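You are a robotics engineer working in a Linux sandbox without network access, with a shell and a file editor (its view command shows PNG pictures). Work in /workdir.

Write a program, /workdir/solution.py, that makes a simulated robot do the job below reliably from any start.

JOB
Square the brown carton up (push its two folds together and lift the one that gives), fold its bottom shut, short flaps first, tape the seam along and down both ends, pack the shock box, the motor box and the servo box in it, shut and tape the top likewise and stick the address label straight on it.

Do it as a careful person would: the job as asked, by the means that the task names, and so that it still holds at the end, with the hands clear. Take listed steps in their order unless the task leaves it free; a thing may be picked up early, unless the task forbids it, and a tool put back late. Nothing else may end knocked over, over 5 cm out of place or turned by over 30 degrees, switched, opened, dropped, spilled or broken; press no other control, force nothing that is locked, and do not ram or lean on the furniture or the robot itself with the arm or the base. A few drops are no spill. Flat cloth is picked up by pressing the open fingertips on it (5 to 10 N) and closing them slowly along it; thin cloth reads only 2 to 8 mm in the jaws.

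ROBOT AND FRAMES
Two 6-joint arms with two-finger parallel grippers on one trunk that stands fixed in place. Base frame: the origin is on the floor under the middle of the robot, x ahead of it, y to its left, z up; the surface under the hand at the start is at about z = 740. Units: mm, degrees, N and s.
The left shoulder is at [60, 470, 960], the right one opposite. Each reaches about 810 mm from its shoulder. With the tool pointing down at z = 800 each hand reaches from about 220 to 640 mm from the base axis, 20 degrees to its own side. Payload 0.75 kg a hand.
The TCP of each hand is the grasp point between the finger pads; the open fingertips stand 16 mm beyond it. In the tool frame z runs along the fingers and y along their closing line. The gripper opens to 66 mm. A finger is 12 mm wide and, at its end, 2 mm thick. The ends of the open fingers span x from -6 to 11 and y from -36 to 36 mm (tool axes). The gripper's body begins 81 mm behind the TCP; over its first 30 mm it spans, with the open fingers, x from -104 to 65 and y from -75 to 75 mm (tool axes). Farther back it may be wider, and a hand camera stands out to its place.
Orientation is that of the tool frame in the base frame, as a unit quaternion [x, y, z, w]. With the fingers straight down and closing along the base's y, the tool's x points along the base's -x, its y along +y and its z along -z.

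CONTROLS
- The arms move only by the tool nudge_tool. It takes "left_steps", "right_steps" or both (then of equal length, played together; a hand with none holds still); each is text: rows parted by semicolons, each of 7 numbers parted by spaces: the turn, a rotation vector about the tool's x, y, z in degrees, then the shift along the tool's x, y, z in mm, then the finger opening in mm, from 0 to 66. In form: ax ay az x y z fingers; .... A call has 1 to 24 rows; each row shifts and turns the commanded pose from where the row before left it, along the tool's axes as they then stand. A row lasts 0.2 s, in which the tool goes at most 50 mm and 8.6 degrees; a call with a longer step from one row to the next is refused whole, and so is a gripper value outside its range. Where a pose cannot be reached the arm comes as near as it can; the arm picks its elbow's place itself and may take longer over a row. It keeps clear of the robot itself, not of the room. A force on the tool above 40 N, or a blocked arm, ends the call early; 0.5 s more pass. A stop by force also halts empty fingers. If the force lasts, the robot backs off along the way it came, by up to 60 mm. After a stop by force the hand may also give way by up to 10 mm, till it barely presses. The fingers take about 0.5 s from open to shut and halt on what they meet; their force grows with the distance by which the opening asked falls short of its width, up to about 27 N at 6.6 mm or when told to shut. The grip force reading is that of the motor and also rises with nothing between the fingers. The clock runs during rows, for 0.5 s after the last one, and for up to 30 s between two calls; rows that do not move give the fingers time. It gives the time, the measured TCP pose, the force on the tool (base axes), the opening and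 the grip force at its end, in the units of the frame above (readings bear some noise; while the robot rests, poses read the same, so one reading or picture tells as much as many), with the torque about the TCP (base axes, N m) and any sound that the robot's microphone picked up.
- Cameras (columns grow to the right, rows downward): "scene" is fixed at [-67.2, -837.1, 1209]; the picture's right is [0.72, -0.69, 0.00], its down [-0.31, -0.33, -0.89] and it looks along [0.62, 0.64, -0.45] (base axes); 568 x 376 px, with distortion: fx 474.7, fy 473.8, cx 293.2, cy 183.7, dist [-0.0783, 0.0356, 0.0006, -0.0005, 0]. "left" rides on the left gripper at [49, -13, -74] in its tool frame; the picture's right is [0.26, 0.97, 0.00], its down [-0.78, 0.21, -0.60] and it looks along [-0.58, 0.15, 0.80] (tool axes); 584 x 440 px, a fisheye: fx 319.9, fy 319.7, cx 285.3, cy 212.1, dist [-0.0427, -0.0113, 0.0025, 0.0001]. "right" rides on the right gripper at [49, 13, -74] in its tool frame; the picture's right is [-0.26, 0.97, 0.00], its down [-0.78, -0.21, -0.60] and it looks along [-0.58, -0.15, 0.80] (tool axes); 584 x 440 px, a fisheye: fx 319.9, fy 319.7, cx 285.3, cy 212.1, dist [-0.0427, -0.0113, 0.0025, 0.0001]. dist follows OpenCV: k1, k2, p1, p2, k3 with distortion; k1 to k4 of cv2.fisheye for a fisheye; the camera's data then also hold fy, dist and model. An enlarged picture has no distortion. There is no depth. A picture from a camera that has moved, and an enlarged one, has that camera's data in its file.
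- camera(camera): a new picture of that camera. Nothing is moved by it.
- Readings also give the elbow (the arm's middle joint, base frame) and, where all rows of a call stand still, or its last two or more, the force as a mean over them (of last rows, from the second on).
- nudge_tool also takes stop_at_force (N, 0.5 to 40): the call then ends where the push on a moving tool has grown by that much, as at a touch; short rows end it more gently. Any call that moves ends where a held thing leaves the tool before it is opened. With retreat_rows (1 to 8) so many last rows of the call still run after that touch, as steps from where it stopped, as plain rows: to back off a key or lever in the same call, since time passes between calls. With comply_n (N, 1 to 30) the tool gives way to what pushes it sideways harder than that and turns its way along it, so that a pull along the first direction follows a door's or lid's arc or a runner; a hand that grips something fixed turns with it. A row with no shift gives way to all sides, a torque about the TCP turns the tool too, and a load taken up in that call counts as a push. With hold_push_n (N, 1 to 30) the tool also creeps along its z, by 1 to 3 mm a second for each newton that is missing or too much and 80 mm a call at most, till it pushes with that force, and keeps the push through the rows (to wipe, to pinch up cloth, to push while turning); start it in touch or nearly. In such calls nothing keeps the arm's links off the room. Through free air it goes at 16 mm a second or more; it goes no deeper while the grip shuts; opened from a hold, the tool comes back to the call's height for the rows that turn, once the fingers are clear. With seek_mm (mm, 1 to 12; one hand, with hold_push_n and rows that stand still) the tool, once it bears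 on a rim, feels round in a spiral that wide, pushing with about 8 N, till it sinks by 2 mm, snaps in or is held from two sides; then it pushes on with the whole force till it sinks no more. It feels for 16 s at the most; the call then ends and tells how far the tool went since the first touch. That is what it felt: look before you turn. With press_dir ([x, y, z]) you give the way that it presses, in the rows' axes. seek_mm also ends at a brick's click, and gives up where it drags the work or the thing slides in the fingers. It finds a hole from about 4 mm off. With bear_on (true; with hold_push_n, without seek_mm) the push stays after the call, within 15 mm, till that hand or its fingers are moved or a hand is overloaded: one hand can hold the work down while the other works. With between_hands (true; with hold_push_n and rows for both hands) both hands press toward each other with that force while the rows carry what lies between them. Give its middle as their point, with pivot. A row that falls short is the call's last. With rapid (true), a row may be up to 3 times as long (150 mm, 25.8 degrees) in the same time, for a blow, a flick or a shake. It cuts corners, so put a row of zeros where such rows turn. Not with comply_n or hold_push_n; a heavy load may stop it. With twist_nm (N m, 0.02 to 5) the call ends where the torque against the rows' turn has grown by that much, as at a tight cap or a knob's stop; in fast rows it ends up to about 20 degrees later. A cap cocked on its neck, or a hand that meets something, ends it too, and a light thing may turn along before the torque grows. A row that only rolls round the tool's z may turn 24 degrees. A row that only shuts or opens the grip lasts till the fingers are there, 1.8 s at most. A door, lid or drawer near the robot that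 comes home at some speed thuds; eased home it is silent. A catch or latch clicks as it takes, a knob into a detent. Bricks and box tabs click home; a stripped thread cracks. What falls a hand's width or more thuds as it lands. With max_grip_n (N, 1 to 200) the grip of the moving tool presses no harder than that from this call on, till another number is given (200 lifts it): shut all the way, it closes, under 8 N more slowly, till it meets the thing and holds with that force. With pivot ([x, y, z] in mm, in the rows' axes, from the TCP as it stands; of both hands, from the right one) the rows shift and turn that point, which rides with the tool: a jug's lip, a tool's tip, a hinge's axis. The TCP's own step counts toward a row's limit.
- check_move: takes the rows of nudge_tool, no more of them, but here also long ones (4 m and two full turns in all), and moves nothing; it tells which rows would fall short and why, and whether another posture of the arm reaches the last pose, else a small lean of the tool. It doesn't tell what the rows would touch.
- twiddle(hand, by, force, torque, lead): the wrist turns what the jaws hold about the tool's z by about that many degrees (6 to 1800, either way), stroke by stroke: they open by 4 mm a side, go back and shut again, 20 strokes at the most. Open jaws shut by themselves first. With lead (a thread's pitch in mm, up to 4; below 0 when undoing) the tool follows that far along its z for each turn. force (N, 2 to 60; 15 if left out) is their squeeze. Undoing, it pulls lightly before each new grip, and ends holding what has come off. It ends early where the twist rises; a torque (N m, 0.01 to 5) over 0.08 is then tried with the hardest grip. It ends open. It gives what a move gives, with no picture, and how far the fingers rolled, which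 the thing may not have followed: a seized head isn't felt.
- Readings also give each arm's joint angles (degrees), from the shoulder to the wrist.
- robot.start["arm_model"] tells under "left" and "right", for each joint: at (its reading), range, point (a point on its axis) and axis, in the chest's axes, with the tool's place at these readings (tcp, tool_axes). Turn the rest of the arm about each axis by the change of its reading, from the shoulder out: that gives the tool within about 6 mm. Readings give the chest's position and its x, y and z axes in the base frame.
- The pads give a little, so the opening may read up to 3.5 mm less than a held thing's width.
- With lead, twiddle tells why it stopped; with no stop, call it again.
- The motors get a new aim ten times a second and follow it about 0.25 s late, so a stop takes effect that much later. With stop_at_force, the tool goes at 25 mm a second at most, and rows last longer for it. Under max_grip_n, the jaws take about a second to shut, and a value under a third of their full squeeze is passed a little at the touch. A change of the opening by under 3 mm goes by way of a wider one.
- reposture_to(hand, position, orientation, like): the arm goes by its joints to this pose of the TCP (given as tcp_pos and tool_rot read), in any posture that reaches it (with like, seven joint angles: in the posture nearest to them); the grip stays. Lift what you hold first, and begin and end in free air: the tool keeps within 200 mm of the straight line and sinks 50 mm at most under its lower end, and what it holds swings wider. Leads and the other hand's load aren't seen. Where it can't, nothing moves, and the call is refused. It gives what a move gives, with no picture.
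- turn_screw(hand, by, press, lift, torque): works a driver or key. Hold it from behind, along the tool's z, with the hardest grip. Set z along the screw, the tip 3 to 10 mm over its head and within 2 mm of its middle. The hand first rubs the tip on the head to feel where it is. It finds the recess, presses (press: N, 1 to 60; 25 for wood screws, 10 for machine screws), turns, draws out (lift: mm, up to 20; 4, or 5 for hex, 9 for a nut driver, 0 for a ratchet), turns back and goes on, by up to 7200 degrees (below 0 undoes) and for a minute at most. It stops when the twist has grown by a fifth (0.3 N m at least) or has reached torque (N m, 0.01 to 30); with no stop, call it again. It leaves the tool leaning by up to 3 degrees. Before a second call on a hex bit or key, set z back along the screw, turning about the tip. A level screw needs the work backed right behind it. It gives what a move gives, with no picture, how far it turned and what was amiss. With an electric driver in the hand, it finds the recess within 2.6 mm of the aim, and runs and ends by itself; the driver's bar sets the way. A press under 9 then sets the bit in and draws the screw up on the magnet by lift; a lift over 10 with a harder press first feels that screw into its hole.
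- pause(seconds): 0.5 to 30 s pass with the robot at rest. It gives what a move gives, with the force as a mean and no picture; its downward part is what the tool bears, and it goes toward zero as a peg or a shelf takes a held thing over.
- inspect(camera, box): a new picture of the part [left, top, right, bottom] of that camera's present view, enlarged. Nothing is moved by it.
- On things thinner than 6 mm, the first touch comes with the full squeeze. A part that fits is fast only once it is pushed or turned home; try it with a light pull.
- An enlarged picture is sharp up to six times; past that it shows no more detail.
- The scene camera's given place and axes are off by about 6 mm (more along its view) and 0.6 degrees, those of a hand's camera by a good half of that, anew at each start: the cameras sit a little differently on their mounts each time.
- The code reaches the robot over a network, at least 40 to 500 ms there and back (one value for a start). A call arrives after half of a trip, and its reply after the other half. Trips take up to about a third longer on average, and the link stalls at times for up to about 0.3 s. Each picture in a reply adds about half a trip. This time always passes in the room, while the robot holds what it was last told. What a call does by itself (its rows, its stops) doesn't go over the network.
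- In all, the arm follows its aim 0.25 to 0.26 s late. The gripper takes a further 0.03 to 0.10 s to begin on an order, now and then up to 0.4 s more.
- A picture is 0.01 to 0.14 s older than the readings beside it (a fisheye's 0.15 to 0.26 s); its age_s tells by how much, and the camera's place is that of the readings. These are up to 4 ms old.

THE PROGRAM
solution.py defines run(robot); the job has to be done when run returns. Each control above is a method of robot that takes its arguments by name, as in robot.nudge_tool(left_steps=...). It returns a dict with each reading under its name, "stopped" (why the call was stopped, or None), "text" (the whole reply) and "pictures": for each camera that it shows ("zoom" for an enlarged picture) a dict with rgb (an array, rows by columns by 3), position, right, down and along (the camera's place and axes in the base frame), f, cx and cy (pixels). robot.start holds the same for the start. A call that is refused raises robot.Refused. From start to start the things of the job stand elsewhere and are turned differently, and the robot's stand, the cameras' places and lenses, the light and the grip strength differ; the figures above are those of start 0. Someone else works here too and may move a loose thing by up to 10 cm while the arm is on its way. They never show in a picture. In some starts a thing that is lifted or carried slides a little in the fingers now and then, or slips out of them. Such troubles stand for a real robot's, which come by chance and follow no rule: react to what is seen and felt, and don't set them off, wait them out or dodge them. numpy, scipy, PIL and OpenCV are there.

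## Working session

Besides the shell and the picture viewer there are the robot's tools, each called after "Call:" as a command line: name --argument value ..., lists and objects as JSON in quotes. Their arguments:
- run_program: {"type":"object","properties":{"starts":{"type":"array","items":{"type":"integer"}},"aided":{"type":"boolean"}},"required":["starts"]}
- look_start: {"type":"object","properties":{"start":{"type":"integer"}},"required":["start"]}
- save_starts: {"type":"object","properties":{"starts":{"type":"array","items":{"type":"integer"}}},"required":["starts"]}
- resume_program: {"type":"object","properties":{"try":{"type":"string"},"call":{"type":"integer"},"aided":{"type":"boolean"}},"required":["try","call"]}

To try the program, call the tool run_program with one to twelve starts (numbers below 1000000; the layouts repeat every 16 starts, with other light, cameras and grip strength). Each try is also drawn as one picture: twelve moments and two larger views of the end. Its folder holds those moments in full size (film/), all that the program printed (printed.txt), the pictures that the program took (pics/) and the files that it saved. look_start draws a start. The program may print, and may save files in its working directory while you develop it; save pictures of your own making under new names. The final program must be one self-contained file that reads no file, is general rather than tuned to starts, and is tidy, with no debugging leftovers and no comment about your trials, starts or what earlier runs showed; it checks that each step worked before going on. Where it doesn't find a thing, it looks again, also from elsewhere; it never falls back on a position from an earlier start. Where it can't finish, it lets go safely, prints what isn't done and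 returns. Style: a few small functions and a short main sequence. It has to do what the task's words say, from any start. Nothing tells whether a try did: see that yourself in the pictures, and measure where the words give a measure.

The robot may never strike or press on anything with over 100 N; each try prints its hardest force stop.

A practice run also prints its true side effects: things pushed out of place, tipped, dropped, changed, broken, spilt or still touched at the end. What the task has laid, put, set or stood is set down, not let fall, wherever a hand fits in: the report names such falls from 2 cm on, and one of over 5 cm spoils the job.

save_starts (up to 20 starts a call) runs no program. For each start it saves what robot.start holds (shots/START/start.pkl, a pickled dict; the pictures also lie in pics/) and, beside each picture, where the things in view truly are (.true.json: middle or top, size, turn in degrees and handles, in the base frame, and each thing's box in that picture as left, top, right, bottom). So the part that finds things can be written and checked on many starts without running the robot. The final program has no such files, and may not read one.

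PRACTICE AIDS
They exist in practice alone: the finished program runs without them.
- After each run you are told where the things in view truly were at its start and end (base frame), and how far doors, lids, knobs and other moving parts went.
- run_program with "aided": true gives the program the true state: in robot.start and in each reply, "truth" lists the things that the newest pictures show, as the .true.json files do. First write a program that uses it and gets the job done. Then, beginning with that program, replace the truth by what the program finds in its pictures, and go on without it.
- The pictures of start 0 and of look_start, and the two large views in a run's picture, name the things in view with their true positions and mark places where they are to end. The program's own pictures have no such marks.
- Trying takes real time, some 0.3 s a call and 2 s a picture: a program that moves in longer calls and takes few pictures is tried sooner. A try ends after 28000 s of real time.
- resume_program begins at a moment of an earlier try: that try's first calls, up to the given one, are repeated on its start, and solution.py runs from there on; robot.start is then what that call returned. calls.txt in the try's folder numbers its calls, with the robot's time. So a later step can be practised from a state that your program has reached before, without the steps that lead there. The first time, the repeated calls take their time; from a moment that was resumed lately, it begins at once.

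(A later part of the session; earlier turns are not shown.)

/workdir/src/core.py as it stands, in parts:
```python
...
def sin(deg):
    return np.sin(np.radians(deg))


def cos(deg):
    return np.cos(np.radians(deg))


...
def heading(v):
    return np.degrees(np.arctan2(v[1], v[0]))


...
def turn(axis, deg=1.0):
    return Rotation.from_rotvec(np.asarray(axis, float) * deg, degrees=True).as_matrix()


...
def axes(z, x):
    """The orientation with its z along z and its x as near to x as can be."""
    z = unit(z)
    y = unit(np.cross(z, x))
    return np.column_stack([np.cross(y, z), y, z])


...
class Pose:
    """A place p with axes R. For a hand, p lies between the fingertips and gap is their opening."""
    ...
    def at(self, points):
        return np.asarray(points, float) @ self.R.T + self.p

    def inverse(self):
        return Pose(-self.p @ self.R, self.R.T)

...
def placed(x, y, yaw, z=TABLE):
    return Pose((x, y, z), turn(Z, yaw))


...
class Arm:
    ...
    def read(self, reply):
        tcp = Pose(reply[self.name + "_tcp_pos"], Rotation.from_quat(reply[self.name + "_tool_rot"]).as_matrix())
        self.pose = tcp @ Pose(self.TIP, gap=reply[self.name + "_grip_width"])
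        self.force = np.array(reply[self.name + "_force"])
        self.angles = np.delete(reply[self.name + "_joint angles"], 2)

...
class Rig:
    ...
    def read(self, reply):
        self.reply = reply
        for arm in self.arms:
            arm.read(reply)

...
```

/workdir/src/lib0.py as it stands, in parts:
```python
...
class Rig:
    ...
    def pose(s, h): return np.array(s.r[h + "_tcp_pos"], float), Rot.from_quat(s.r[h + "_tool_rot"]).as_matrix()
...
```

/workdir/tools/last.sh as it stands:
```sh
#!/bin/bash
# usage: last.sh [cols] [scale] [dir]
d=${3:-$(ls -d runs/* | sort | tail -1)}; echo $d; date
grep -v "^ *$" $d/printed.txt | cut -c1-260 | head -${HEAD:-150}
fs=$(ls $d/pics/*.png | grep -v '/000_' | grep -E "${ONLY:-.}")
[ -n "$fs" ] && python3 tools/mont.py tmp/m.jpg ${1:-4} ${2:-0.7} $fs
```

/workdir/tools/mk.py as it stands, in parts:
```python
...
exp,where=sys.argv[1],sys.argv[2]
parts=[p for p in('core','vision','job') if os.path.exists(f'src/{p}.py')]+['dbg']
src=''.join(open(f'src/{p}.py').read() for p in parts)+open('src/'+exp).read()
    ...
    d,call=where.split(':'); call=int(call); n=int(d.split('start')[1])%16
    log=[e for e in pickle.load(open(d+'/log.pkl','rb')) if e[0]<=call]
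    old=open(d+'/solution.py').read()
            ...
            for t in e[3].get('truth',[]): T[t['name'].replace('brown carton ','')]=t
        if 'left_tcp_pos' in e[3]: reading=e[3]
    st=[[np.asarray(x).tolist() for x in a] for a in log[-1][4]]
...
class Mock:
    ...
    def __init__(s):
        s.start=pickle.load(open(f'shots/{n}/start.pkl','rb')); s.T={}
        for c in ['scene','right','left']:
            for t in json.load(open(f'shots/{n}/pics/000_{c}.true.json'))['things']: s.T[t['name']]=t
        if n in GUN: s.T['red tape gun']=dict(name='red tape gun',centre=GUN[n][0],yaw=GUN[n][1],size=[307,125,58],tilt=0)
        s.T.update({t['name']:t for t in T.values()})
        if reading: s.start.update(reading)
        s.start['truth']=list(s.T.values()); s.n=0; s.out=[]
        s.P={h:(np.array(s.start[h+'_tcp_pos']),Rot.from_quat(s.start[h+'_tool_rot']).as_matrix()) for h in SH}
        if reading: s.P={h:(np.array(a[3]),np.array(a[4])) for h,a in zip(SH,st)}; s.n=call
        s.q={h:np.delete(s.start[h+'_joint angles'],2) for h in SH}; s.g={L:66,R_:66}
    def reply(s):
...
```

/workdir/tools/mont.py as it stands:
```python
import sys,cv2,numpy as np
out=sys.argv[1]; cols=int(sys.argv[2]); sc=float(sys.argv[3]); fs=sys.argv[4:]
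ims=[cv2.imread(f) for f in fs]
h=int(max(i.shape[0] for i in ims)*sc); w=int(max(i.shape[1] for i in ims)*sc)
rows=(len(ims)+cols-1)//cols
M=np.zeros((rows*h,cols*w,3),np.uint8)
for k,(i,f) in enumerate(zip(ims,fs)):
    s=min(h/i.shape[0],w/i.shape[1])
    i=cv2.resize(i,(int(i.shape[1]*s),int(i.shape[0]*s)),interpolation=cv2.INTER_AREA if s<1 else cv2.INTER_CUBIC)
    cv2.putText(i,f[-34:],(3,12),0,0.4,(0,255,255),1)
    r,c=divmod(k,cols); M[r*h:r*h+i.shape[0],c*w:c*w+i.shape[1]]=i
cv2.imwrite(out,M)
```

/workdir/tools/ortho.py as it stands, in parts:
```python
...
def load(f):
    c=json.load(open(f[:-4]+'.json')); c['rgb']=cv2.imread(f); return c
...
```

Call:
run_program --starts '[0,7,13,15]' --aided true

```text
start 0: the program ran to its end; ended at 107 s after 57 calls; force stops 0; side effects: none; picture: runs/052_start0/film.png
truly, at the start (base frame, mm): brown carton middle [462.0, -292.0, 742.0], turned -91.0 degrees; shock box middle [380.0, 93.0, 758.0], turned -168.0 degrees; brown carton inside top [417.0, -292.0, 818.0], turned -91.0 degrees; motor box middle [304.0, 158.0, 767.0], turned -168.0 degrees; servo box middle [418.0, 183.0, 762.0], turned -168.0 degrees; address label middle [492.0, -67.0, 815.0], turned -84.0 degrees; spares board middle [361.0, 132.0, 743.0], turned -168.0 degrees; brown carton left bottom flap middle [377.0, -261.0, 748.0], turned to 0.0 degrees (shut 90.0, open 0.0); brown carton front bottom flap middle [373.0, -291.0, 742.0], turned to 0.0 degrees (shut 90.0, open 0.0); brown carton left wall middle [462.0, -262.0, 748.0], turned to 2.0 degrees (shut 90.0, open 0.0); brown carton back bottom flap middle [371.0, -441.0, 751.0], turned to 0.0 degrees (shut 90.0, open 0.0); label feeder middle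 [518.0, -64.0, 777.0], turned -84.0 degrees; brown carton back wall middle [459.0, -442.0, 751.0], turned to 178.0 degrees (shut 90.0, open 0.0); brown carton right bottom flap middle [374.0, -471.0, 744.0], turned to -0.0 degrees (shut 90.0, open 0.0); brown carton left top flap middle [547.0, -264.0, 748.0], turned to 0.0 degrees (shut 90.0, open 0.0); brown carton right wall middle [459.0, -473.0, 744.0], turned to 2.0 degrees (shut 90.0, open 0.0)
truly, at the end (base frame, mm): brown carton middle [462.0, -292.0, 742.0], turned -91.0 degrees; shock box middle [380.0, 93.0, 758.0], turned -168.0 degrees; brown carton inside top [417.0, -292.0, 818.0], turned -91.0 degrees; motor box middle [304.0, 158.0, 767.0], turned -168.0 degrees; servo box middle [418.0, 183.0, 762.0], turned -168.0 degrees; address label middle [492.0, -67.0, 815.0], turned -84.0 degrees; red tape gun middle [402.0, -645.0, 769.0], turned 1.0 degrees; brown carton right bottom flap middle [374.0, -471.0, 744.0], turned to -0.0 degrees (shut 90.0, open 0.0); brown carton back bottom flap middle [371.0, -441.0, 751.0], turned to 0.0 degrees (shut 90.0, open 0.0); brown carton right wall middle [459.0, -473.0, 744.0], turned to 2.0 degrees (shut 90.0, open 0.0); brown carton back wall middle [459.0, -442.0, 751.0], turned to 178.0 degrees (shut 90.0, open 0.0); spares board middle [361.0, 132.0, 743.0], turned -168.0 degrees; brown carton right top flap middle [544.0, -474.0, 744.0], turned to -0.0 degrees (shut 90.0, open 0.0)
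truly, parts that move: brown carton left bottom flap turns from 90 (shut) to 0 (open) degrees: 0 at the start, 0 to 0 on the way, 0 at the end; brown carton front bottom flap turns from 90 (shut) to 0 (open) degrees: 0 at the start, 0 to 0 on the way, 0 at the end; brown carton left wall turns from 90 (shut) to 0 (open) degrees: 2 at the start, 2 to 2 on the way, 2 at the end; brown carton back bottom flap turns from 90 (shut) to 0 (open) degrees: 0 at the start, 0 to 0 on the way, 0 at the end; brown carton back wall turns from 90 (shut) to 0 (open) degrees: 178 at the start, 178 to 178 on the way, 178 at the end; brown carton right bottom flap turns from 90 (shut) to 0 (open) degrees: -0 at the start, -0 to -0 on the way, -0 at the end; brown carton left top flap turns from 90 (shut) to 0 (open) degrees: 0 at the start, 0 to 0 on the way, 0 at the end; brown carton right wall turns from 90 (shut) to 0 (open) degrees: 2 at the start, 2 to 2 on the way, 2 at the end

start 7: the program ran to its end; ended at 119 s after 57 calls; force stops 0; side effects: none; picture: runs/052_start7/film.png
truly, at the start (base frame, mm): brown carton middle [464.0, -270.0, 742.0], turned -45.0 degrees; shock box middle [330.0, 169.0, 758.0], turned 78.0 degrees; brown carton inside top [432.0, -301.0, 818.0], turned -45.0 degrees; motor box middle [421.0, 211.0, 767.0], turned 78.0 degrees; servo box middle [397.0, 97.0, 762.0], turned 78.0 degrees; address label middle [592.0, -30.0, 815.0], turned -87.0 degrees; spares board middle [374.0, 170.0, 743.0], turned 78.0 degrees; brown carton left bottom flap middle [383.0, -308.0, 748.0], turned to 0.0 degrees (shut 90.0, open 0.0); brown carton left wall middle [443.0, -249.0, 748.0], turned to 2.0 degrees (shut 90.0, open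 0.0); brown carton front bottom flap middle [401.0, -332.0, 742.0], turned to 0.0 degrees (shut 90.0, open 0.0); brown carton left top flap middle [504.0, -189.0, 748.0], turned to 0.0 degrees (shut 90.0, open 0.0); brown carton front top flap middle [527.0, -208.0, 742.0], turned to 0.0 degrees (shut 90.0, open 0.0); brown carton back bottom flap middle [506.0, -439.0, 751.0], turned to 0.0 degrees (shut 90.0, open 0.0); brown carton back wall middle [569.0, -377.0, 751.0], turned to 178.0 degrees (shut 90.0, open 0.0); label feeder middle [618.0, -29.0, 777.0], turned -87.0 degrees; brown carton back top flap middle [633.0, -315.0, 751.0], turned to 0.0 degrees (shut 90.0, open 0.0)
truly, at the end (base frame, mm): brown carton middle [464.0, -270.0, 742.0], turned -45.0 degrees; shock box middle [330.0, 169.0, 758.0], turned 78.0 degrees; brown carton inside top [432.0, -301.0, 818.0], turned -45.0 degrees; motor box middle [421.0, 211.0, 767.0], turned 78.0 degrees; servo box middle [397.0, 97.0, 762.0], turned 78.0 degrees; address label middle [592.0, -30.0, 815.0], turned -87.0 degrees; red tape gun middle [448.0, -562.0, 769.0], turned -3.0 degrees; spares board middle [374.0, 170.0, 743.0], turned 78.0 degrees; brown carton back bottom flap middle [506.0, -439.0, 751.0], turned to 0.0 degrees (shut 90.0, open 0.0); brown carton right bottom flap middle [530.0, -458.0, 744.0], turned to -0.0 degrees (shut 90.0, open 0.0); brown carton front bottom flap middle [401.0, -332.0, 742.0], turned to 0.0 degrees (shut 90.0, open 0.0)
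truly, parts that move: brown carton left bottom flap turns from 90 (shut) to 0 (open) degrees: 0 at the start, 0 to 0 on the way, 0 at the end; brown carton left wall turns from 90 (shut) to 0 (open) degrees: 2 at the start, 2 to 2 on the way, 2 at the end; brown carton front bottom flap turns from 90 (shut) to 0 (open) degrees: 0 at the start, 0 to 0 on the way, 0 at the end; brown carton left top flap turns from 90 (shut) to 0 (open) degrees: 0 at the start, 0 to 0 on the way, 0 at the end; brown carton front top flap turns from 90 (shut) to 0 (open) degrees: 0 at the start, 0 to 0 on the way, 0 at the end; brown carton back bottom flap turns from 90 (shut) to 0 (open) degrees: 0 at the start, 0 to 0 on the way, 0 at the end; brown carton back wall turns from 90 (shut) to 0 (open) degrees: 178 at the start, 178 to 178 on the way, 178 at the end; brown carton back top flap turns from 90 (shut) to 0 (open) degrees: 0 at the start, 0 to 0 on the way, 0 at the end

start 13: the program ran to its end; ended at 109 s after 57 calls; force stops 0; side effects: none; picture: runs/052_start13/film.png
truly, at the start (base frame, mm): brown carton middle [462.0, -220.0, 742.0], turned -103.0 degrees; shock box middle [393.0, 105.0, 758.0], turned -76.0 degrees; brown carton inside top [419.0, -210.0, 818.0], turned -103.0 degrees; motor box middle [330.0, 27.0, 767.0], turned -76.0 degrees; servo box middle [302.0, 140.0, 762.0], turned -76.0 degrees; address label middle [544.0, 35.0, 815.0], turned -90.0 degrees; spares board middle [355.0, 85.0, 743.0], turned -76.0 degrees; brown carton left wall middle [469.0, -191.0, 748.0], turned to 2.0 degrees (shut 90.0, open 0.0); brown carton left bottom flap middle [386.0, -172.0, 748.0], turned to 0.0 degrees (shut 90.0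, open 0.0); brown carton front bottom flap middle [376.0, -201.0, 742.0], turned to 0.0 degrees (shut 90.0, open 0.0); brown carton back wall middle [429.0, -367.0, 751.0], turned to 178.0 degrees (shut 90.0, open 0.0); brown carton back bottom flap middle [342.0, -347.0, 751.0], turned to 0.0 degrees (shut 90.0, open 0.0); brown carton left top flap middle [552.0, -210.0, 748.0], turned to 0.0 degrees (shut 90.0, open 0.0); brown carton front top flap middle [549.0, -240.0, 742.0], turned to 0.0 degrees (shut 90.0, open 0.0); brown carton back top flap middle [516.0, -386.0, 751.0], turned to 0.0 degrees (shut 90.0, open 0.0); label feeder middle [570.0, 35.0, 777.0], turned -90.0 degrees
truly, at the end (base frame, mm): brown carton middle [462.0, -220.0, 742.0], turned -103.0 degrees; shock box middle [393.0, 105.0, 758.0], turned -76.0 degrees; brown carton inside top [419.0, -210.0, 818.0], turned -103.0 degrees; motor box middle [330.0, 27.0, 767.0], turned -76.0 degrees; servo box middle [302.0, 140.0, 762.0], turned -76.0 degrees; address label middle [544.0, 35.0, 815.0], turned -90.0 degrees; red tape gun middle [455.0, -580.0, 769.0], turned 0.0 degrees; brown carton right bottom flap middle [339.0, -377.0, 744.0], turned to -0.0 degrees (shut 90.0, open 0.0); brown carton right wall middle [422.0, -396.0, 744.0], turned to 2.0 degrees (shut 90.0, open 0.0); brown carton back bottom flap middle [342.0, -347.0, 751.0], turned to 0.0 degrees (shut 90.0, open 0.0); brown carton back wall middle [429.0, -367.0, 751.0], turned to 178.0 degrees (shut 90.0, open 0.0); brown carton right top flap middle [505.0, -415.0, 744.0], turned to -0.0 degrees (shut 90.0, open 0.0)
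truly, parts that move: brown carton left wall turns from 90 (shut) to 0 (open) degrees: 2 at the start, 2 to 2 on the way, 2 at the end; brown carton left bottom flap turns from 90 (shut) to 0 (open) degrees: 0 at the start, 0 to 0 on the way, 0 at the end; brown carton front bottom flap turns from 90 (shut) to 0 (open) degrees: 0 at the start, 0 to 0 on the way, 0 at the end; brown carton back wall turns from 90 (shut) to 0 (open) degrees: 178 at the start, 178 to 178 on the way, 178 at the end; brown carton back bottom flap turns from 90 (shut) to 0 (open) degrees: 0 at the start, 0 to 0 on the way, 0 at the end; brown carton left top flap turns from 90 (shut) to 0 (open) degrees: 0 at the start, 0 to 0 on the way, 0 at the end; brown carton front top flap turns from 90 (shut) to 0 (open) degrees: 0 at the start, 0 to 0 on the way, 0 at the end; brown carton back top flap turns from 90 (shut) to 0 (open) degrees: 0 at the start, 0 to 0 on the way, 0 at the end

start 15: the program ran to its end; ended at 101 s after 57 calls; force stops 0; side effects: none; picture: runs/052_start15/film.png
truly, at the start (base frame, mm): shock box middle [464.0, -8.0, 758.0], turned -81.0 degrees; brown carton inside top [443.0, -324.0, 818.0], turned -84.0 degrees; motor box middle [395.0, -80.0, 767.0], turned -81.0 degrees; servo box middle [376.0, 35.0, 762.0], turned -81.0 degrees; address label middle [611.0, -78.0, 815.0], turned -91.0 degrees; brown carton back bottom flap middle [415.0, -478.0, 751.0], turned to 0.0 degrees (shut 90.0, open 0.0); brown carton front bottom flap middle [399.0, -329.0, 742.0], turned to 0.0 degrees (shut 90.0, open 0.0); brown carton left bottom flap middle [400.0, -299.0, 748.0], turned to 0.0 degrees (shut 90.0, open 0.0); brown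 carton back wall middle [503.0, -469.0, 751.0], turned to 178.0 degrees (shut 90.0, open 0.0); brown carton left wall middle [485.0, -290.0, 748.0], turned to 2.0 degrees (shut 90.0, open 0.0); brown carton back top flap middle [592.0, -460.0, 751.0], turned to 0.0 degrees (shut 90.0, open 0.0); brown carton left top flap middle [569.0, -281.0, 748.0], turned to 0.0 degrees (shut 90.0, open 0.0); brown carton front top flap middle [576.0, -311.0, 742.0], turned to 0.0 degrees (shut 90.0, open 0.0); spares board middle [424.0, -24.0, 743.0], turned -81.0 degrees; red tape gun middle [503.0, -643.0, 769.0], turned 1.0 degrees
truly, at the end (base frame, mm): brown carton middle [488.0, -320.0, 742.0], turned -84.0 degrees; shock box middle [464.0, -8.0, 758.0], turned -81.0 degrees; brown carton inside top [443.0, -324.0, 818.0], turned -84.0 degrees; motor box middle [395.0, -80.0, 767.0], turned -81.0 degrees; servo box middle [376.0, 35.0, 762.0], turned -81.0 degrees; address label middle [611.0, -78.0, 815.0], turned -91.0 degrees; brown carton back bottom flap middle [415.0, -478.0, 751.0], turned to 0.0 degrees (shut 90.0, open 0.0); red tape gun middle [503.0, -643.0, 769.0], turned 1.0 degrees; brown carton back wall middle [503.0, -469.0, 751.0], turned to 178.0 degrees (shut 90.0, open 0.0); brown carton front bottom flap middle [399.0, -329.0, 742.0], turned to 0.0 degrees (shut 90.0, open 0.0)
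truly, parts that move: brown carton back bottom flap turns from 90 (shut) to 0 (open) degrees: 0 at the start, 0 to 0 on the way, 0 at the end; brown carton front bottom flap turns from 90 (shut) to 0 (open) degrees: 0 at the start, 0 to 0 on the way, 0 at the end; brown carton left bottom flap turns from 90 (shut) to 0 (open) degrees: 0 at the start, 0 to 0 on the way, 0 at the end; brown carton back wall turns from 90 (shut) to 0 (open) degrees: 178 at the start, 178 to 178 on the way, 178 at the end; brown carton left wall turns from 90 (shut) to 0 (open) degrees: 2 at the start, 2 to 2 on the way, 2 at the end; brown carton back top flap turns from 90 (shut) to 0 (open) degrees: 0 at the start, 0 to 0 on the way, 0 at the end; brown carton left top flap turns from 90 (shut) to 0 (open) degrees: 0 at the start, 0 to 0 on the way, 0 at the end; brown carton front top flap turns from 90 (shut) to 0 (open) degrees: 0 at the start, 0 to 0 on the way, 0 at the end
```

```bash
cd /workdir; ONLY=right tools/last.sh 5 0.55 runs/052_start13 | cut -c1-300
```

```text
runs/052_start13
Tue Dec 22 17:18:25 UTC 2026
```

View /workdir/tmp/m.jpg

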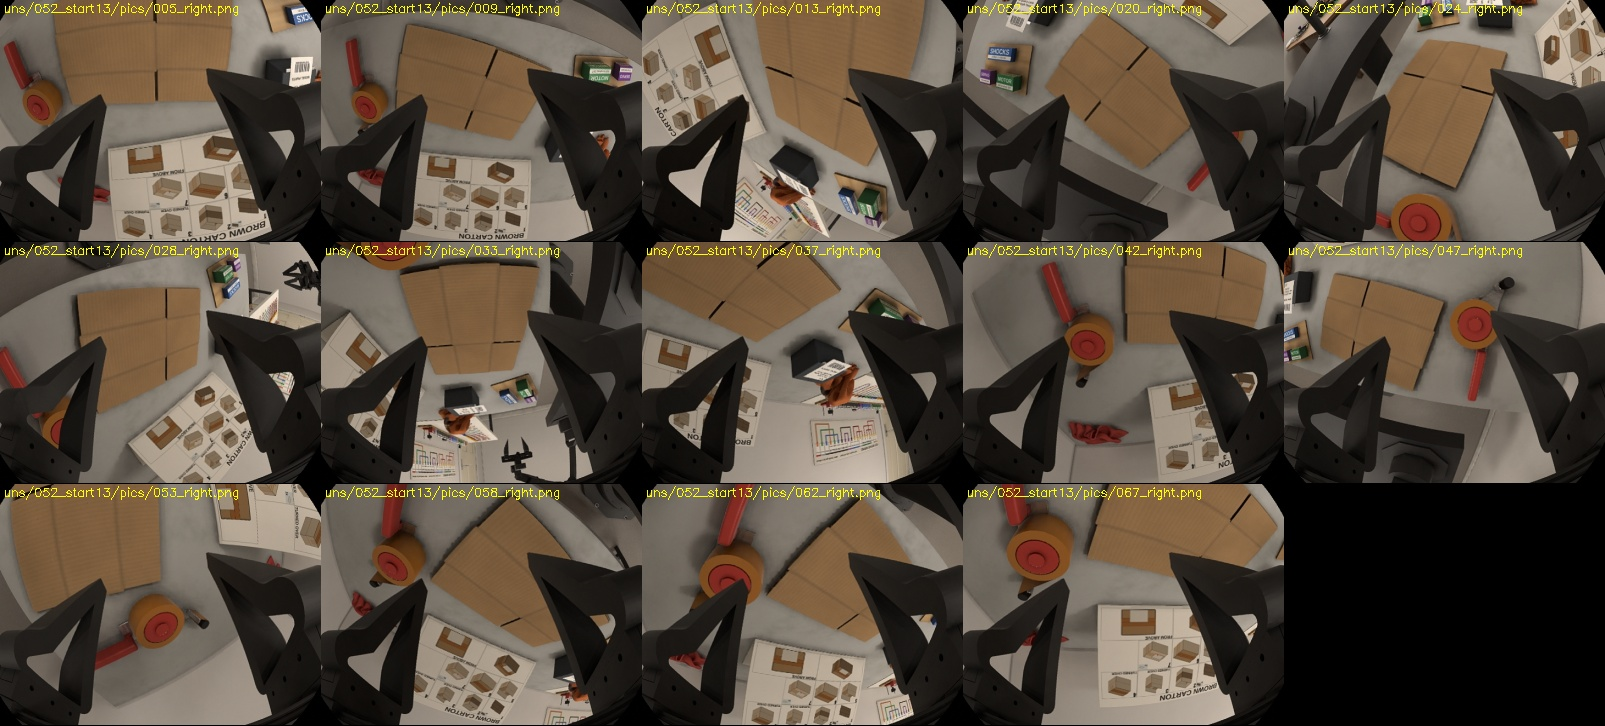

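```bash
cd /workdir; cat > tools/chroma.py <<'E'
import glob,cv2,numpy as np
tiles=[]
for pat in [f'runs/052_start{s}/pics/*_{c}.png' for c in('left','right') for s in (0,7,13,15)]+['runs/047_start6/pics/*_left.png','runs/04[56]_start6/pics/*_right.png','runs/051_start*/pics/00[89]*_left.png','runs/051_start*/pics/00[89]*_right.png']:
    im=np.full((330,400,3),255,np.uint8); H=np.zeros((330,400)); S=np.zeros((330,400,3)); ws=[]
    for f in glob.glob(pat):
        p=cv2.GaussianBlur(cv2.imread(f).astype(np.float32),(0,0),.8).reshape(-1,3); p=p[p.max(1)>45]
        l=np.log(p+4); ab=np.c_[l[:,2]-l[:,1],l[:,0]-l[:,1]]
        m=abs(ab).max(1)<.2; w=np.median(ab[m],0); ws.append(np.r_[w,np.median(p[m,1])]); ab-=w
        u=np.clip((ab[:,0]*150+150).astype(int),0,399); v=np.clip((130-ab[:,1]*150).astype(int),0,329)
        np.add.at(H,(v,u),1); np.add.at(S,(v,u),p)
    k=np.clip(np.log1p(H)/5,0,1)[...,None]; c=S/np.maximum(H,1)[...,None]; im=(255*(1-k)+k*c).astype(np.uint8)
    for t in np.arange(-1,2,.5): cv2.line(im,(int(150+t*150),0),(int(150+t*150),330),(200,200,200)); cv2.line(im,(0,int(130-t*150)),(400,int(130-t*150)),(200,200,200))
    tiles.append(im); print(pat,np.round(np.mean(ws,0),2),np.round(np.std(ws,0),2))
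cv2.imwrite('tmp/m.jpg',np.vstack([np.hstack(tiles[i:i+4]) for i in (0,4,8)]))
E
python3 tools/chroma.py
```

```text
runs/052_start0/pics/*_left.png [ 2.0000e-02 -4.0000e-02  1.2192e+02] [ 0.    0.   10.96]
runs/052_start7/pics/*_left.png [ 2.0000e-02 -4.0000e-02  1.6192e+02] [0.   0.   9.34]
runs/052_start13/pics/*_left.png [ 5.0000e-02 -8.0000e-02  1.4111e+02] [ 0.    0.   11.61]
runs/052_start15/pics/*_left.png [ 1.0000e-01 -1.1000e-01  1.4593e+02] [ 0.    0.   13.68]
runs/052_start0/pics/*_right.png [ 1.0000e-02 -3.0000e-02  1.3464e+02] [ 0.    0.   10.73]
runs/052_start7/pics/*_right.png [ 1.0000e-02 -3.0000e-02  1.3522e+02] [ 0.    0.   11.48]
runs/052_start13/pics/*_right.png [ 7.0000e-02 -9.0000e-02  1.2083e+02] [ 0.    0.   10.76]
runs/052_start15/pics/*_right.png [ 6.0000e-02 -6.0000e-02  1.3977e+02] [ 0.    0.   13.56]
runs/047_start6/pics/*_left.png [ 3.0000e-02 -7.0000e-02  1.6978e+02] [0.   0.   5.74]
runs/04[56]_start6/pics/*_right.png [ 5.0000e-02 -8.0000e-02  1.3594e+02] [1.000e-02 1.000e-02 3.595e+01]
runs/051_start*/pics/00[89]*_left.png [ 3.0000e-02 -5.0000e-02  1.3873e+02] [ 0.03  0.03 15.82]
runs/051_start*/pics/00[89]*_right.png [ 4.0000e-02 -6.0000e-02  1.2542e+02] [ 0.04  0.04 12.18]
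```

View /workdir/tmp/m.jpg

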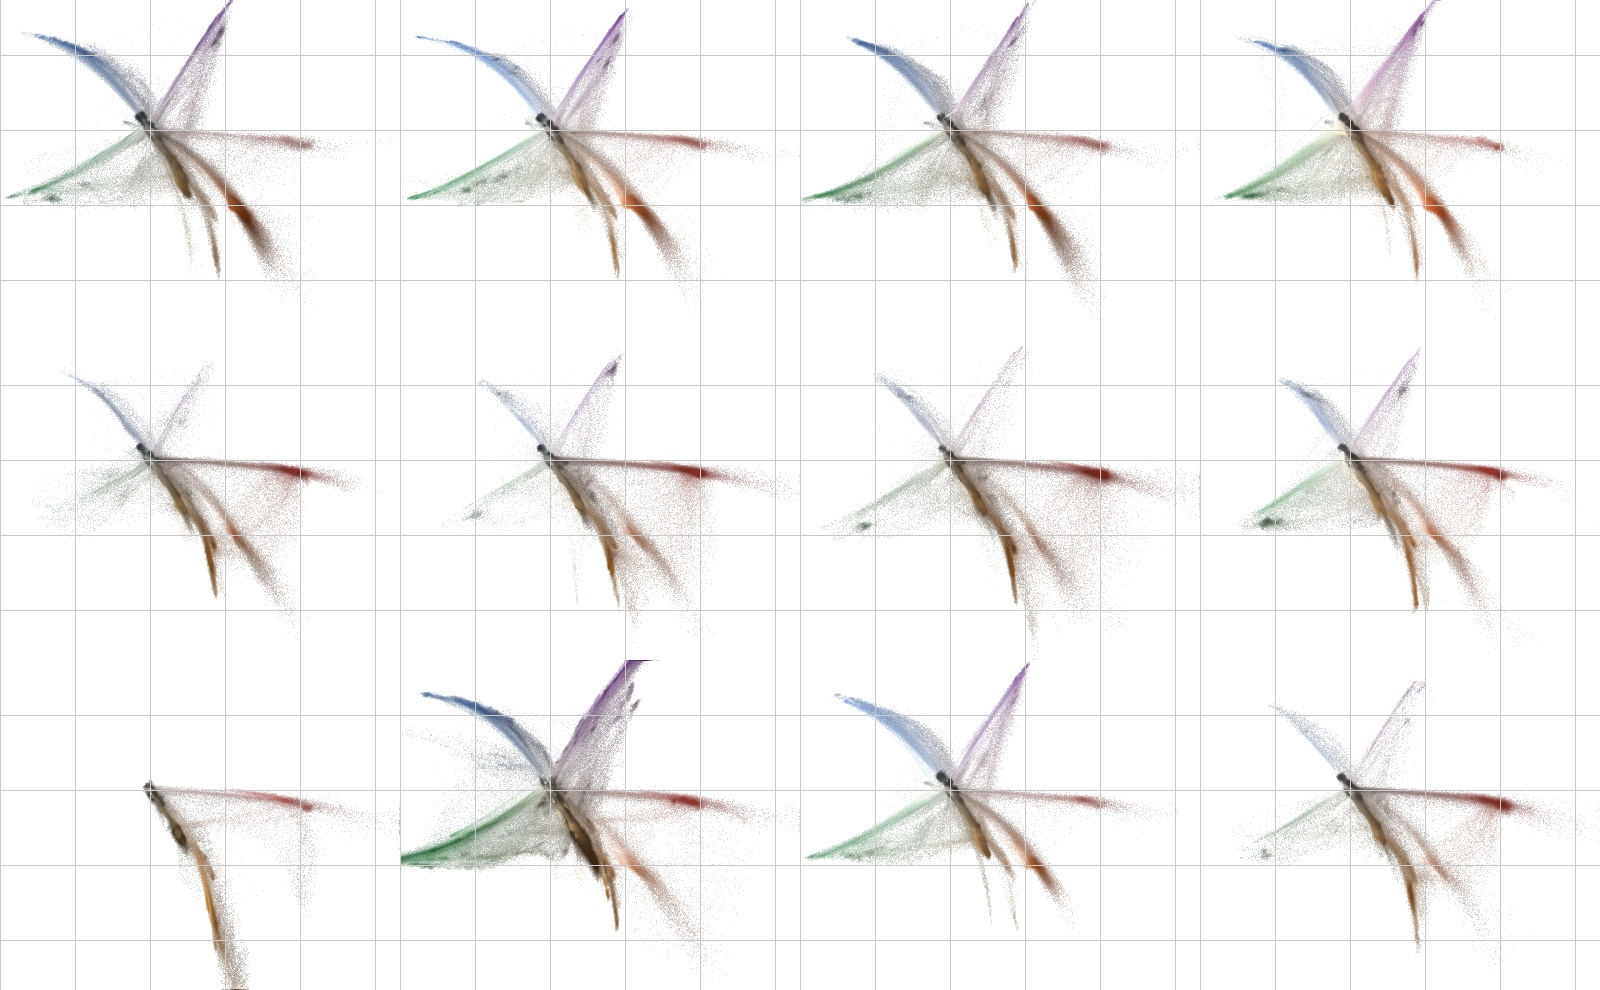

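```bash
cd /workdir; cat > src/vision.py <<'E'
# ---------------------------------------------------------------- seeing

# Hue (degrees) and saturation ranges in the plane of log(red / green) and log(blue / green).
COLOURS = {"card": (-70, -42, 0.19, 0.6), "amber": (-72, -49, 0.6, 1.6), "red": (-22, 10, 0.55, 3),
           "purple": (35, 85, 0.25, 3), "blue": (110, 165, 0.25, 3), "green": (-175, -115, 0.27, 3)}


def disc(size):
    return cv2.getStructuringElement(cv2.MORPH_ELLIPSE, (size, size))


def block(x, y, z):
    return np.array([(a, b, c) for a in x for b in y for c in z], float)


def drum(x, y, radius, z):
    return np.array([(x + radius * cos(a), y + radius * sin(a), c) for a in range(0, 360, 20) for c in z])


class View:
    """A picture, white-balanced on its greys, and the pose of its camera."""

    def __init__(self, picture):
        self.pose = Pose(picture["position"], axes(picture["along"], picture["right"]))
        self.lens = (np.array([[picture["f"], 0, picture["cx"]], [0, picture["fy"], picture["cy"]], [0, 0, 1]]),
                     np.array(picture["dist"], float))
        rgb = cv2.GaussianBlur(np.asarray(picture["rgb"], np.float32), (0, 0), 0.8)
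        tint = np.log((rgb[..., ::2] + 4) / (rgb[..., 1:2] + 4))
        grey = (abs(tint).max(2) < 0.2) & (rgb[..., 1] > 70)
        tint -= np.median(tint[grey], 0)
        self.light = rgb.max(2) / np.median(rgb.max(2)[grey])
        self.hue, self.strength = heading(tint.T).T, np.linalg.norm(tint, axis=2)
        dark = np.uint8((self.light < 0.5) & (self.strength < 0.22))
        hidden = np.pad(cv2.morphologyEx(dark, cv2.MORPH_OPEN, disc(7))[1:-1, 1:-1], 1, constant_values=1)
        self.hidden = cv2.dilate(hidden, disc(9)) > 0

    def mask(self, colour):
        low, high, weak, strong = COLOURS[colour]
        mask = (low < self.hue) & (self.hue < high) & (weak < self.strength) & (self.strength < strong)
        return cv2.morphologyEx(np.uint8(mask & (self.light > 0.12)), cv2.MORPH_OPEN, np.ones((3, 3)))

    def rays(self, pixels):
        """The directions, in the camera's axes, in which pixels look."""
        flat = cv2.fisheye.undistortPoints(np.asarray(pixels, float).reshape(-1, 1, 2), *self.lens)[:, 0]
        rays = np.column_stack([flat, np.ones(len(flat))])
        return rays / np.linalg.norm(rays, axis=1, keepdims=True)

    def pixels(self, points):
        ahead = self.pose.inverse().at(points).reshape(-1, 1, 3)
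        ahead[..., 2] = np.maximum(ahead[..., 2], 1e-3)
        return cv2.fisheye.projectPoints(ahead, np.zeros(3), np.zeros(3), *self.lens)[0][:, 0]

    def on_level(self, pixels, z):
        rays = self.rays(pixels) @ self.pose.R.T
        return self.pose.p + rays * (z - self.pose.p[2]) / np.minimum(rays[:, 2:], -0.05)

    def blobs(self, mask, least=60):
        """The outlines of the patches of mask, as arrays of pixels."""
        found = cv2.findContours(mask, cv2.RETR_EXTERNAL, cv2.CHAIN_APPROX_NONE)[0]
        return [outline[:, 0] for outline in found if cv2.contourArea(outline) > least]

    def edge(self, outline, most=250):
        """Rays along those parts of outline that neither a hand nor the picture's rim cuts off."""
        free = outline[~self.hidden[outline[:, 1], outline[:, 0]]]
        return self.rays(free[::1 + len(free) // most]) if len(free) else np.zeros((0, 3))


def misses(rays, solids):
    """By how many pixels each ray passes outside the convex solids, whose corners are given in the camera's axes."""
    least = np.full(len(rays), 1.0)
    for corners in solids:
        sides = np.cross(corners[:, None], corners).reshape(-1, 3)
        sides = sides[((sides @ corners.T).max(1) < 1e-3) & sides.any(1)]
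        if len(sides):
            least = np.minimum(least, (rays @ sides.T / np.linalg.norm(sides, axis=1)).max(1))
    return 320 * least + 0.5


E
cat > tools/data.py <<'E'
import sys,json,pickle,glob,os,cv2,numpy as np
exec(''.join(open(f'src/{p}.py').read() for p in ('core','vision','job') if os.path.exists(f'src/{p}.py')))
np.set_printoptions(precision=1,suppress=True,linewidth=220)
def shots(d):
    """(call, camera, picture, truth so far, last readings, arm states) for each picture of a run"""
    log=pickle.load(open(d+'/log.pkl','rb')); T={}; out=[]; rd=None
    fs=[f for f in sorted(glob.glob(d+'/pics/*.png'),key=lambda f:int(os.path.basename(f).split('_')[0])) if '/000_' not in f]
    es=[e for e in log if e[1] in('camera','inspect')]; fs=fs[-len(es):]; k=0
    for e in log:
        if 'left_tcp_pos' in e[3]: rd=e[3]
        if e[1] in('camera','inspect'):
            T={**T,**{t['name'].replace('brown carton ',''):dict(t,call=e[0]) for t in e[3].get('truth',[])}}
            c=json.load(open(fs[k][:-4]+'.json')); c['rgb']=cv2.imread(fs[k])[...,::-1]; c['file']=fs[k]; k+=1
            out.append((e[0],e[2]['camera'] if e[1]=='camera' else 'zoom',c,T,rd,e[4]))
    return out
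def draw(im,v,solids,col=(0,255,0)):
    for s in solids:
        c=v.pose.inverse().at(s); n=len(c); sides=np.cross(c[:,None],c).reshape(-1,3)
        for k in np.where(((sides@c.T).max(1)<1e-3)&sides.any(1))[0]:
            cv2.polylines(im,[np.int32(np.clip(v.pixels(np.linspace(s[k//n],s[k%n],12)),-999,999)*8)],False,col,1,cv2.LINE_AA,3)
def sheet(ims,cols=4,scale=.7,f='tmp/m.jpg'):
    ims=[cv2.resize(i,(int(584*scale),int(440*scale)),interpolation=cv2.INTER_AREA) for i in ims]; ims+=[ims[0]*0]*(-len(ims)%cols)
    cv2.imwrite(f,np.vstack([np.hstack(ims[i:i+cols]) for i in range(0,len(ims),cols)]),[1,90])
def bgr(c,label=''):
    im=np.ascontiguousarray(c['rgb'][...,::-1]); cv2.putText(im,str(label),(4,430),0,.7,(0,255,255),2); return im
E
cat > tools/cam1.py <<'E'
exec(open('tools/data.py').read())
FLAT=[block((-126,126),(-253,-47),(12.3,)),block((-122.5,122.5),(-41,101),(10,)),block((-50,50),(-256,106),(10,)),block((-126,126),(-103,103),(3.5,))]
def things(T):
    t=T['brown carton']; C=placed(*t['centre'][:2],t['yaw']+90); out=[('card',[C.at(s) for s in FLAT])]
    for n,c in (('shock box','blue'),('motor box','green'),('servo box','purple')):
        t=T[n]; out.append((c,[placed(*t['centre'][:2],t['yaw'],t['centre'][2]).at(block(*[(-s/2,s/2) for s in t['size']]))]))
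    t=T['red tape gun']; G=placed(*t['handles'][0][:2],t['yaw'],769); out.append(('red',[G.at(block((-60,60),(-11,11),(-17,17))),G.at(drum(123,26,34,(26,)))]))
    return out
res=[]; ims=[]
for d in sorted(glob.glob('runs/052_*')):
    S=shots(d); th=things(S[-1][3])
    for n,cam,c,T,rd,st in S:
        if cam not in('left','right'): continue
        v=View(c); obs=[]
        for col,sol in th:
            m=v.mask(col)
            if col=='card': m=cv2.morphologyEx(cv2.morphologyEx(m,cv2.MORPH_OPEN,disc(5)),cv2.MORPH_CLOSE,disc(9))
            bl=[b for b in v.blobs(m) if np.median(misses(v.rays(b),[v.pose.inverse().at(s) for s in sol]))<25]
            if col=='card' and bl: bl=[max(bl,key=len)]
            if bl and col in('blue','green','purple'):
                m=cv2.fillConvexPoly(m*0,cv2.convexHull(np.vstack(bl)),1); bl=v.blobs(m) if v.hidden[m>0].mean()<.02 else []
            if bl: obs.append((v.edge(np.vstack(bl),250 if col=='card' else 80),sol))
        P=v.pose; at=lambda x:Pose(P.p+x[3:],turn(x[:3])@P.R)
        f=lambda x:np.concatenate([misses(r,[at(x).inverse().at(s) for s in sol]) for r,sol in obs]+[x[3:]/8])
        x=np.zeros(6)
        for sc in (15,4,1): o=least_squares(f,x,loss='cauchy',f_scale=sc,x_scale=[1,1,1,5,5,5]); x=o.x
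        v.pose=at(x); tip=np.array(rd[cam+'_tcp_pos']); e=(v.pose@P.inverse()).at(tip)-tip
        print(d[9:],n,cam[0],'rot',x[:3],'tip',e,'med',np.median(abs(o.fun)).round(2),len(o.fun),np.round(np.delete(rd[cam+'_joint angles'],2)).astype(int))
        res.append((d,cam,P.p,P.R,x,o.jac.T@o.jac,np.delete(rd[cam+'_joint angles'],2),st[cam=='right'][5],np.median(abs(o.fun)),obs))
        if d.endswith('13') and len(ims)<12 and n%3==0: im=bgr(c,n); draw(im,v,[s for _,sol in th for s in sol]); ims.append(im)
pickle.dump(res,open('tmp/cams.pkl','wb')); sheet(ims[:6],3,.9)
E
time python3 tools/cam1.py > tmp/cam1.txt; grep -E "start(13|0) .* r rot" tmp/cam1.txt
```

```text
start0 5 r rot [-0.1 -0.3  1.2] tip [ 3.1 -6.5  6. ] med 0.45 321 [ 28  -1 106   0  76  28]
start0 8 r rot [-0.5 -0.4  1. ] tip [ 4.9 -3.9  7.1] med 0.54 295 [ 40 -12 106   0  86  20]
start0 11 r rot [-0.4 -0.6  1.7] tip [2.6 5.1 5.7] med 0.48 211 [ 35 -10 148 -72  23   9]
start0 16 r rot [ 0.1 -0.8  0.5] tip [-1.3 -5.5  5.4] med 0.71 413 [ 17  12  74  11  77 156]
start0 19 r rot [-3.8 -0.2 -0.1] tip [-3.4 15.5 10.1] med 0.58 310 [-16  54  36  60 122  73]
start0 22 r rot [-0.6  0.8  1.6] tip [ 1.1 -7.5  1.5] med 0.55 409 [-28  -6 122  36  92 -41]
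start0 26 r rot [-0.8  0.5  1.3] tip [ 4.9 -2.   1.3] med 0.44 307 [ -18    2  106   19   80 -113]
start0 29 r rot [-0.1 -0.7  1.6] tip [ 3.5 -5.1  5.4] med 0.44 181 [ 36 -15 130   9  41 -19]
start0 33 r rot [-0.3 -0.4  1.1] tip [-0.7 -7.7  2.6] med 0.46 315 [  1 -10 108   0  81   1]
start0 37 r rot [-0.5  0.1  0.3] tip [-1.7 -1.8 -0.2] med 0.48 366 [-14   7  81  14  78 145]
start0 41 r rot [-1.7 -1.2  1. ] tip [-6.4  5.1  1.6] med 0.65 256 [ 17  -2 117 -11  42 113]
start0 45 r rot [-0.5  0.6  1.1] tip [ 6.4 -1.8  9.6] med 0.56 273 [ 18 -29 147 -17  47 -12]
start0 48 r rot [-0.  -1.7  1.7] tip [ -2.5 -12.6  -9. ] med 0.58 296 [-17  -8 123  11  63 -62]
start0 52 r rot [-1.7 -0.3  0.5] tip [-4.2  1.9  5.5] med 0.5 236 [ -4 -11 130  12  43 -32]
start13 5 r rot [ 0.2 -1.8  0.8] tip [-6.9  0.3  6.7] med 0.61 240 [31 14 82  0 85 31]
start13 8 r rot [-0.1 -1.6  0.8] tip [-2.1  0.4  0.8] med 0.5 340 [ 40 -12 106   0  87  20]
start13 11 r rot [-0.4 -0.5  1.9] tip [-6.1 10.6  0.1] med 0.6 340 [ 35 -10 148 -72  23   9]
start13 16 r rot [-0.7 -3.2 -0.1] tip [-8.6 -1.7  5.6] med 0.64 386 [ 17  12  74  11  78 156]
start13 19 r rot [-1.  -1.3 -1. ] tip [-3.2  2.5  2.2] med 0.62 307 [-16  54  36  60 122  73]
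start13 22 r rot [-1.2 -1.3  0.9] tip [-8.4 -2.8 -6.1] med 0.53 404 [-28  -6 122  36  91 -42]
start13 26 r rot [-1.3 -2.4  0.1] tip [-14.8  -8.   -2.5] med 0.96 423 [ -18    2  106   19   79 -113]
start13 29 r rot [-0.  -1.   1.4] tip [-1.1 -1.5  4.9] med 0.32 222 [ 36 -14 130   8  41 -19]
start13 33 r rot [-0.9 -1.1  0.5] tip [-4.5  1.7  2.9] med 0.31 316 [  1 -10 108   0  81   1]
start13 37 r rot [-1.8 -2.9 -0.1] tip [-12.    0.5   9.6] med 0.44 309 [-14   7  81  14  78 145]
start13 41 r rot [-1.  -1.5  1.3] tip [-1.4  4.5  5.1] med 0.42 240 [ 17  -3 117 -10  42 113]
start13 45 r rot [0.1 0.9 1.3] tip [ 2.  -2.8 11.1] med 0.42 257 [ 19 -29 147 -17  47 -11]
start13 48 r rot [-1.2 -0.6  0.8] tip [-4.8 -0.8 -0.3] med 0.33 237 [-17  -8 123  11  63 -62]
start13 52 r rot [-0.6 -0.   0.7] tip [-3.1 -5.7  3.9] med 0.61 222 [ -4 -11 130  12  43 -31]
real	0m15.531s
user	0m15.223s
sys	0m0.310s
```

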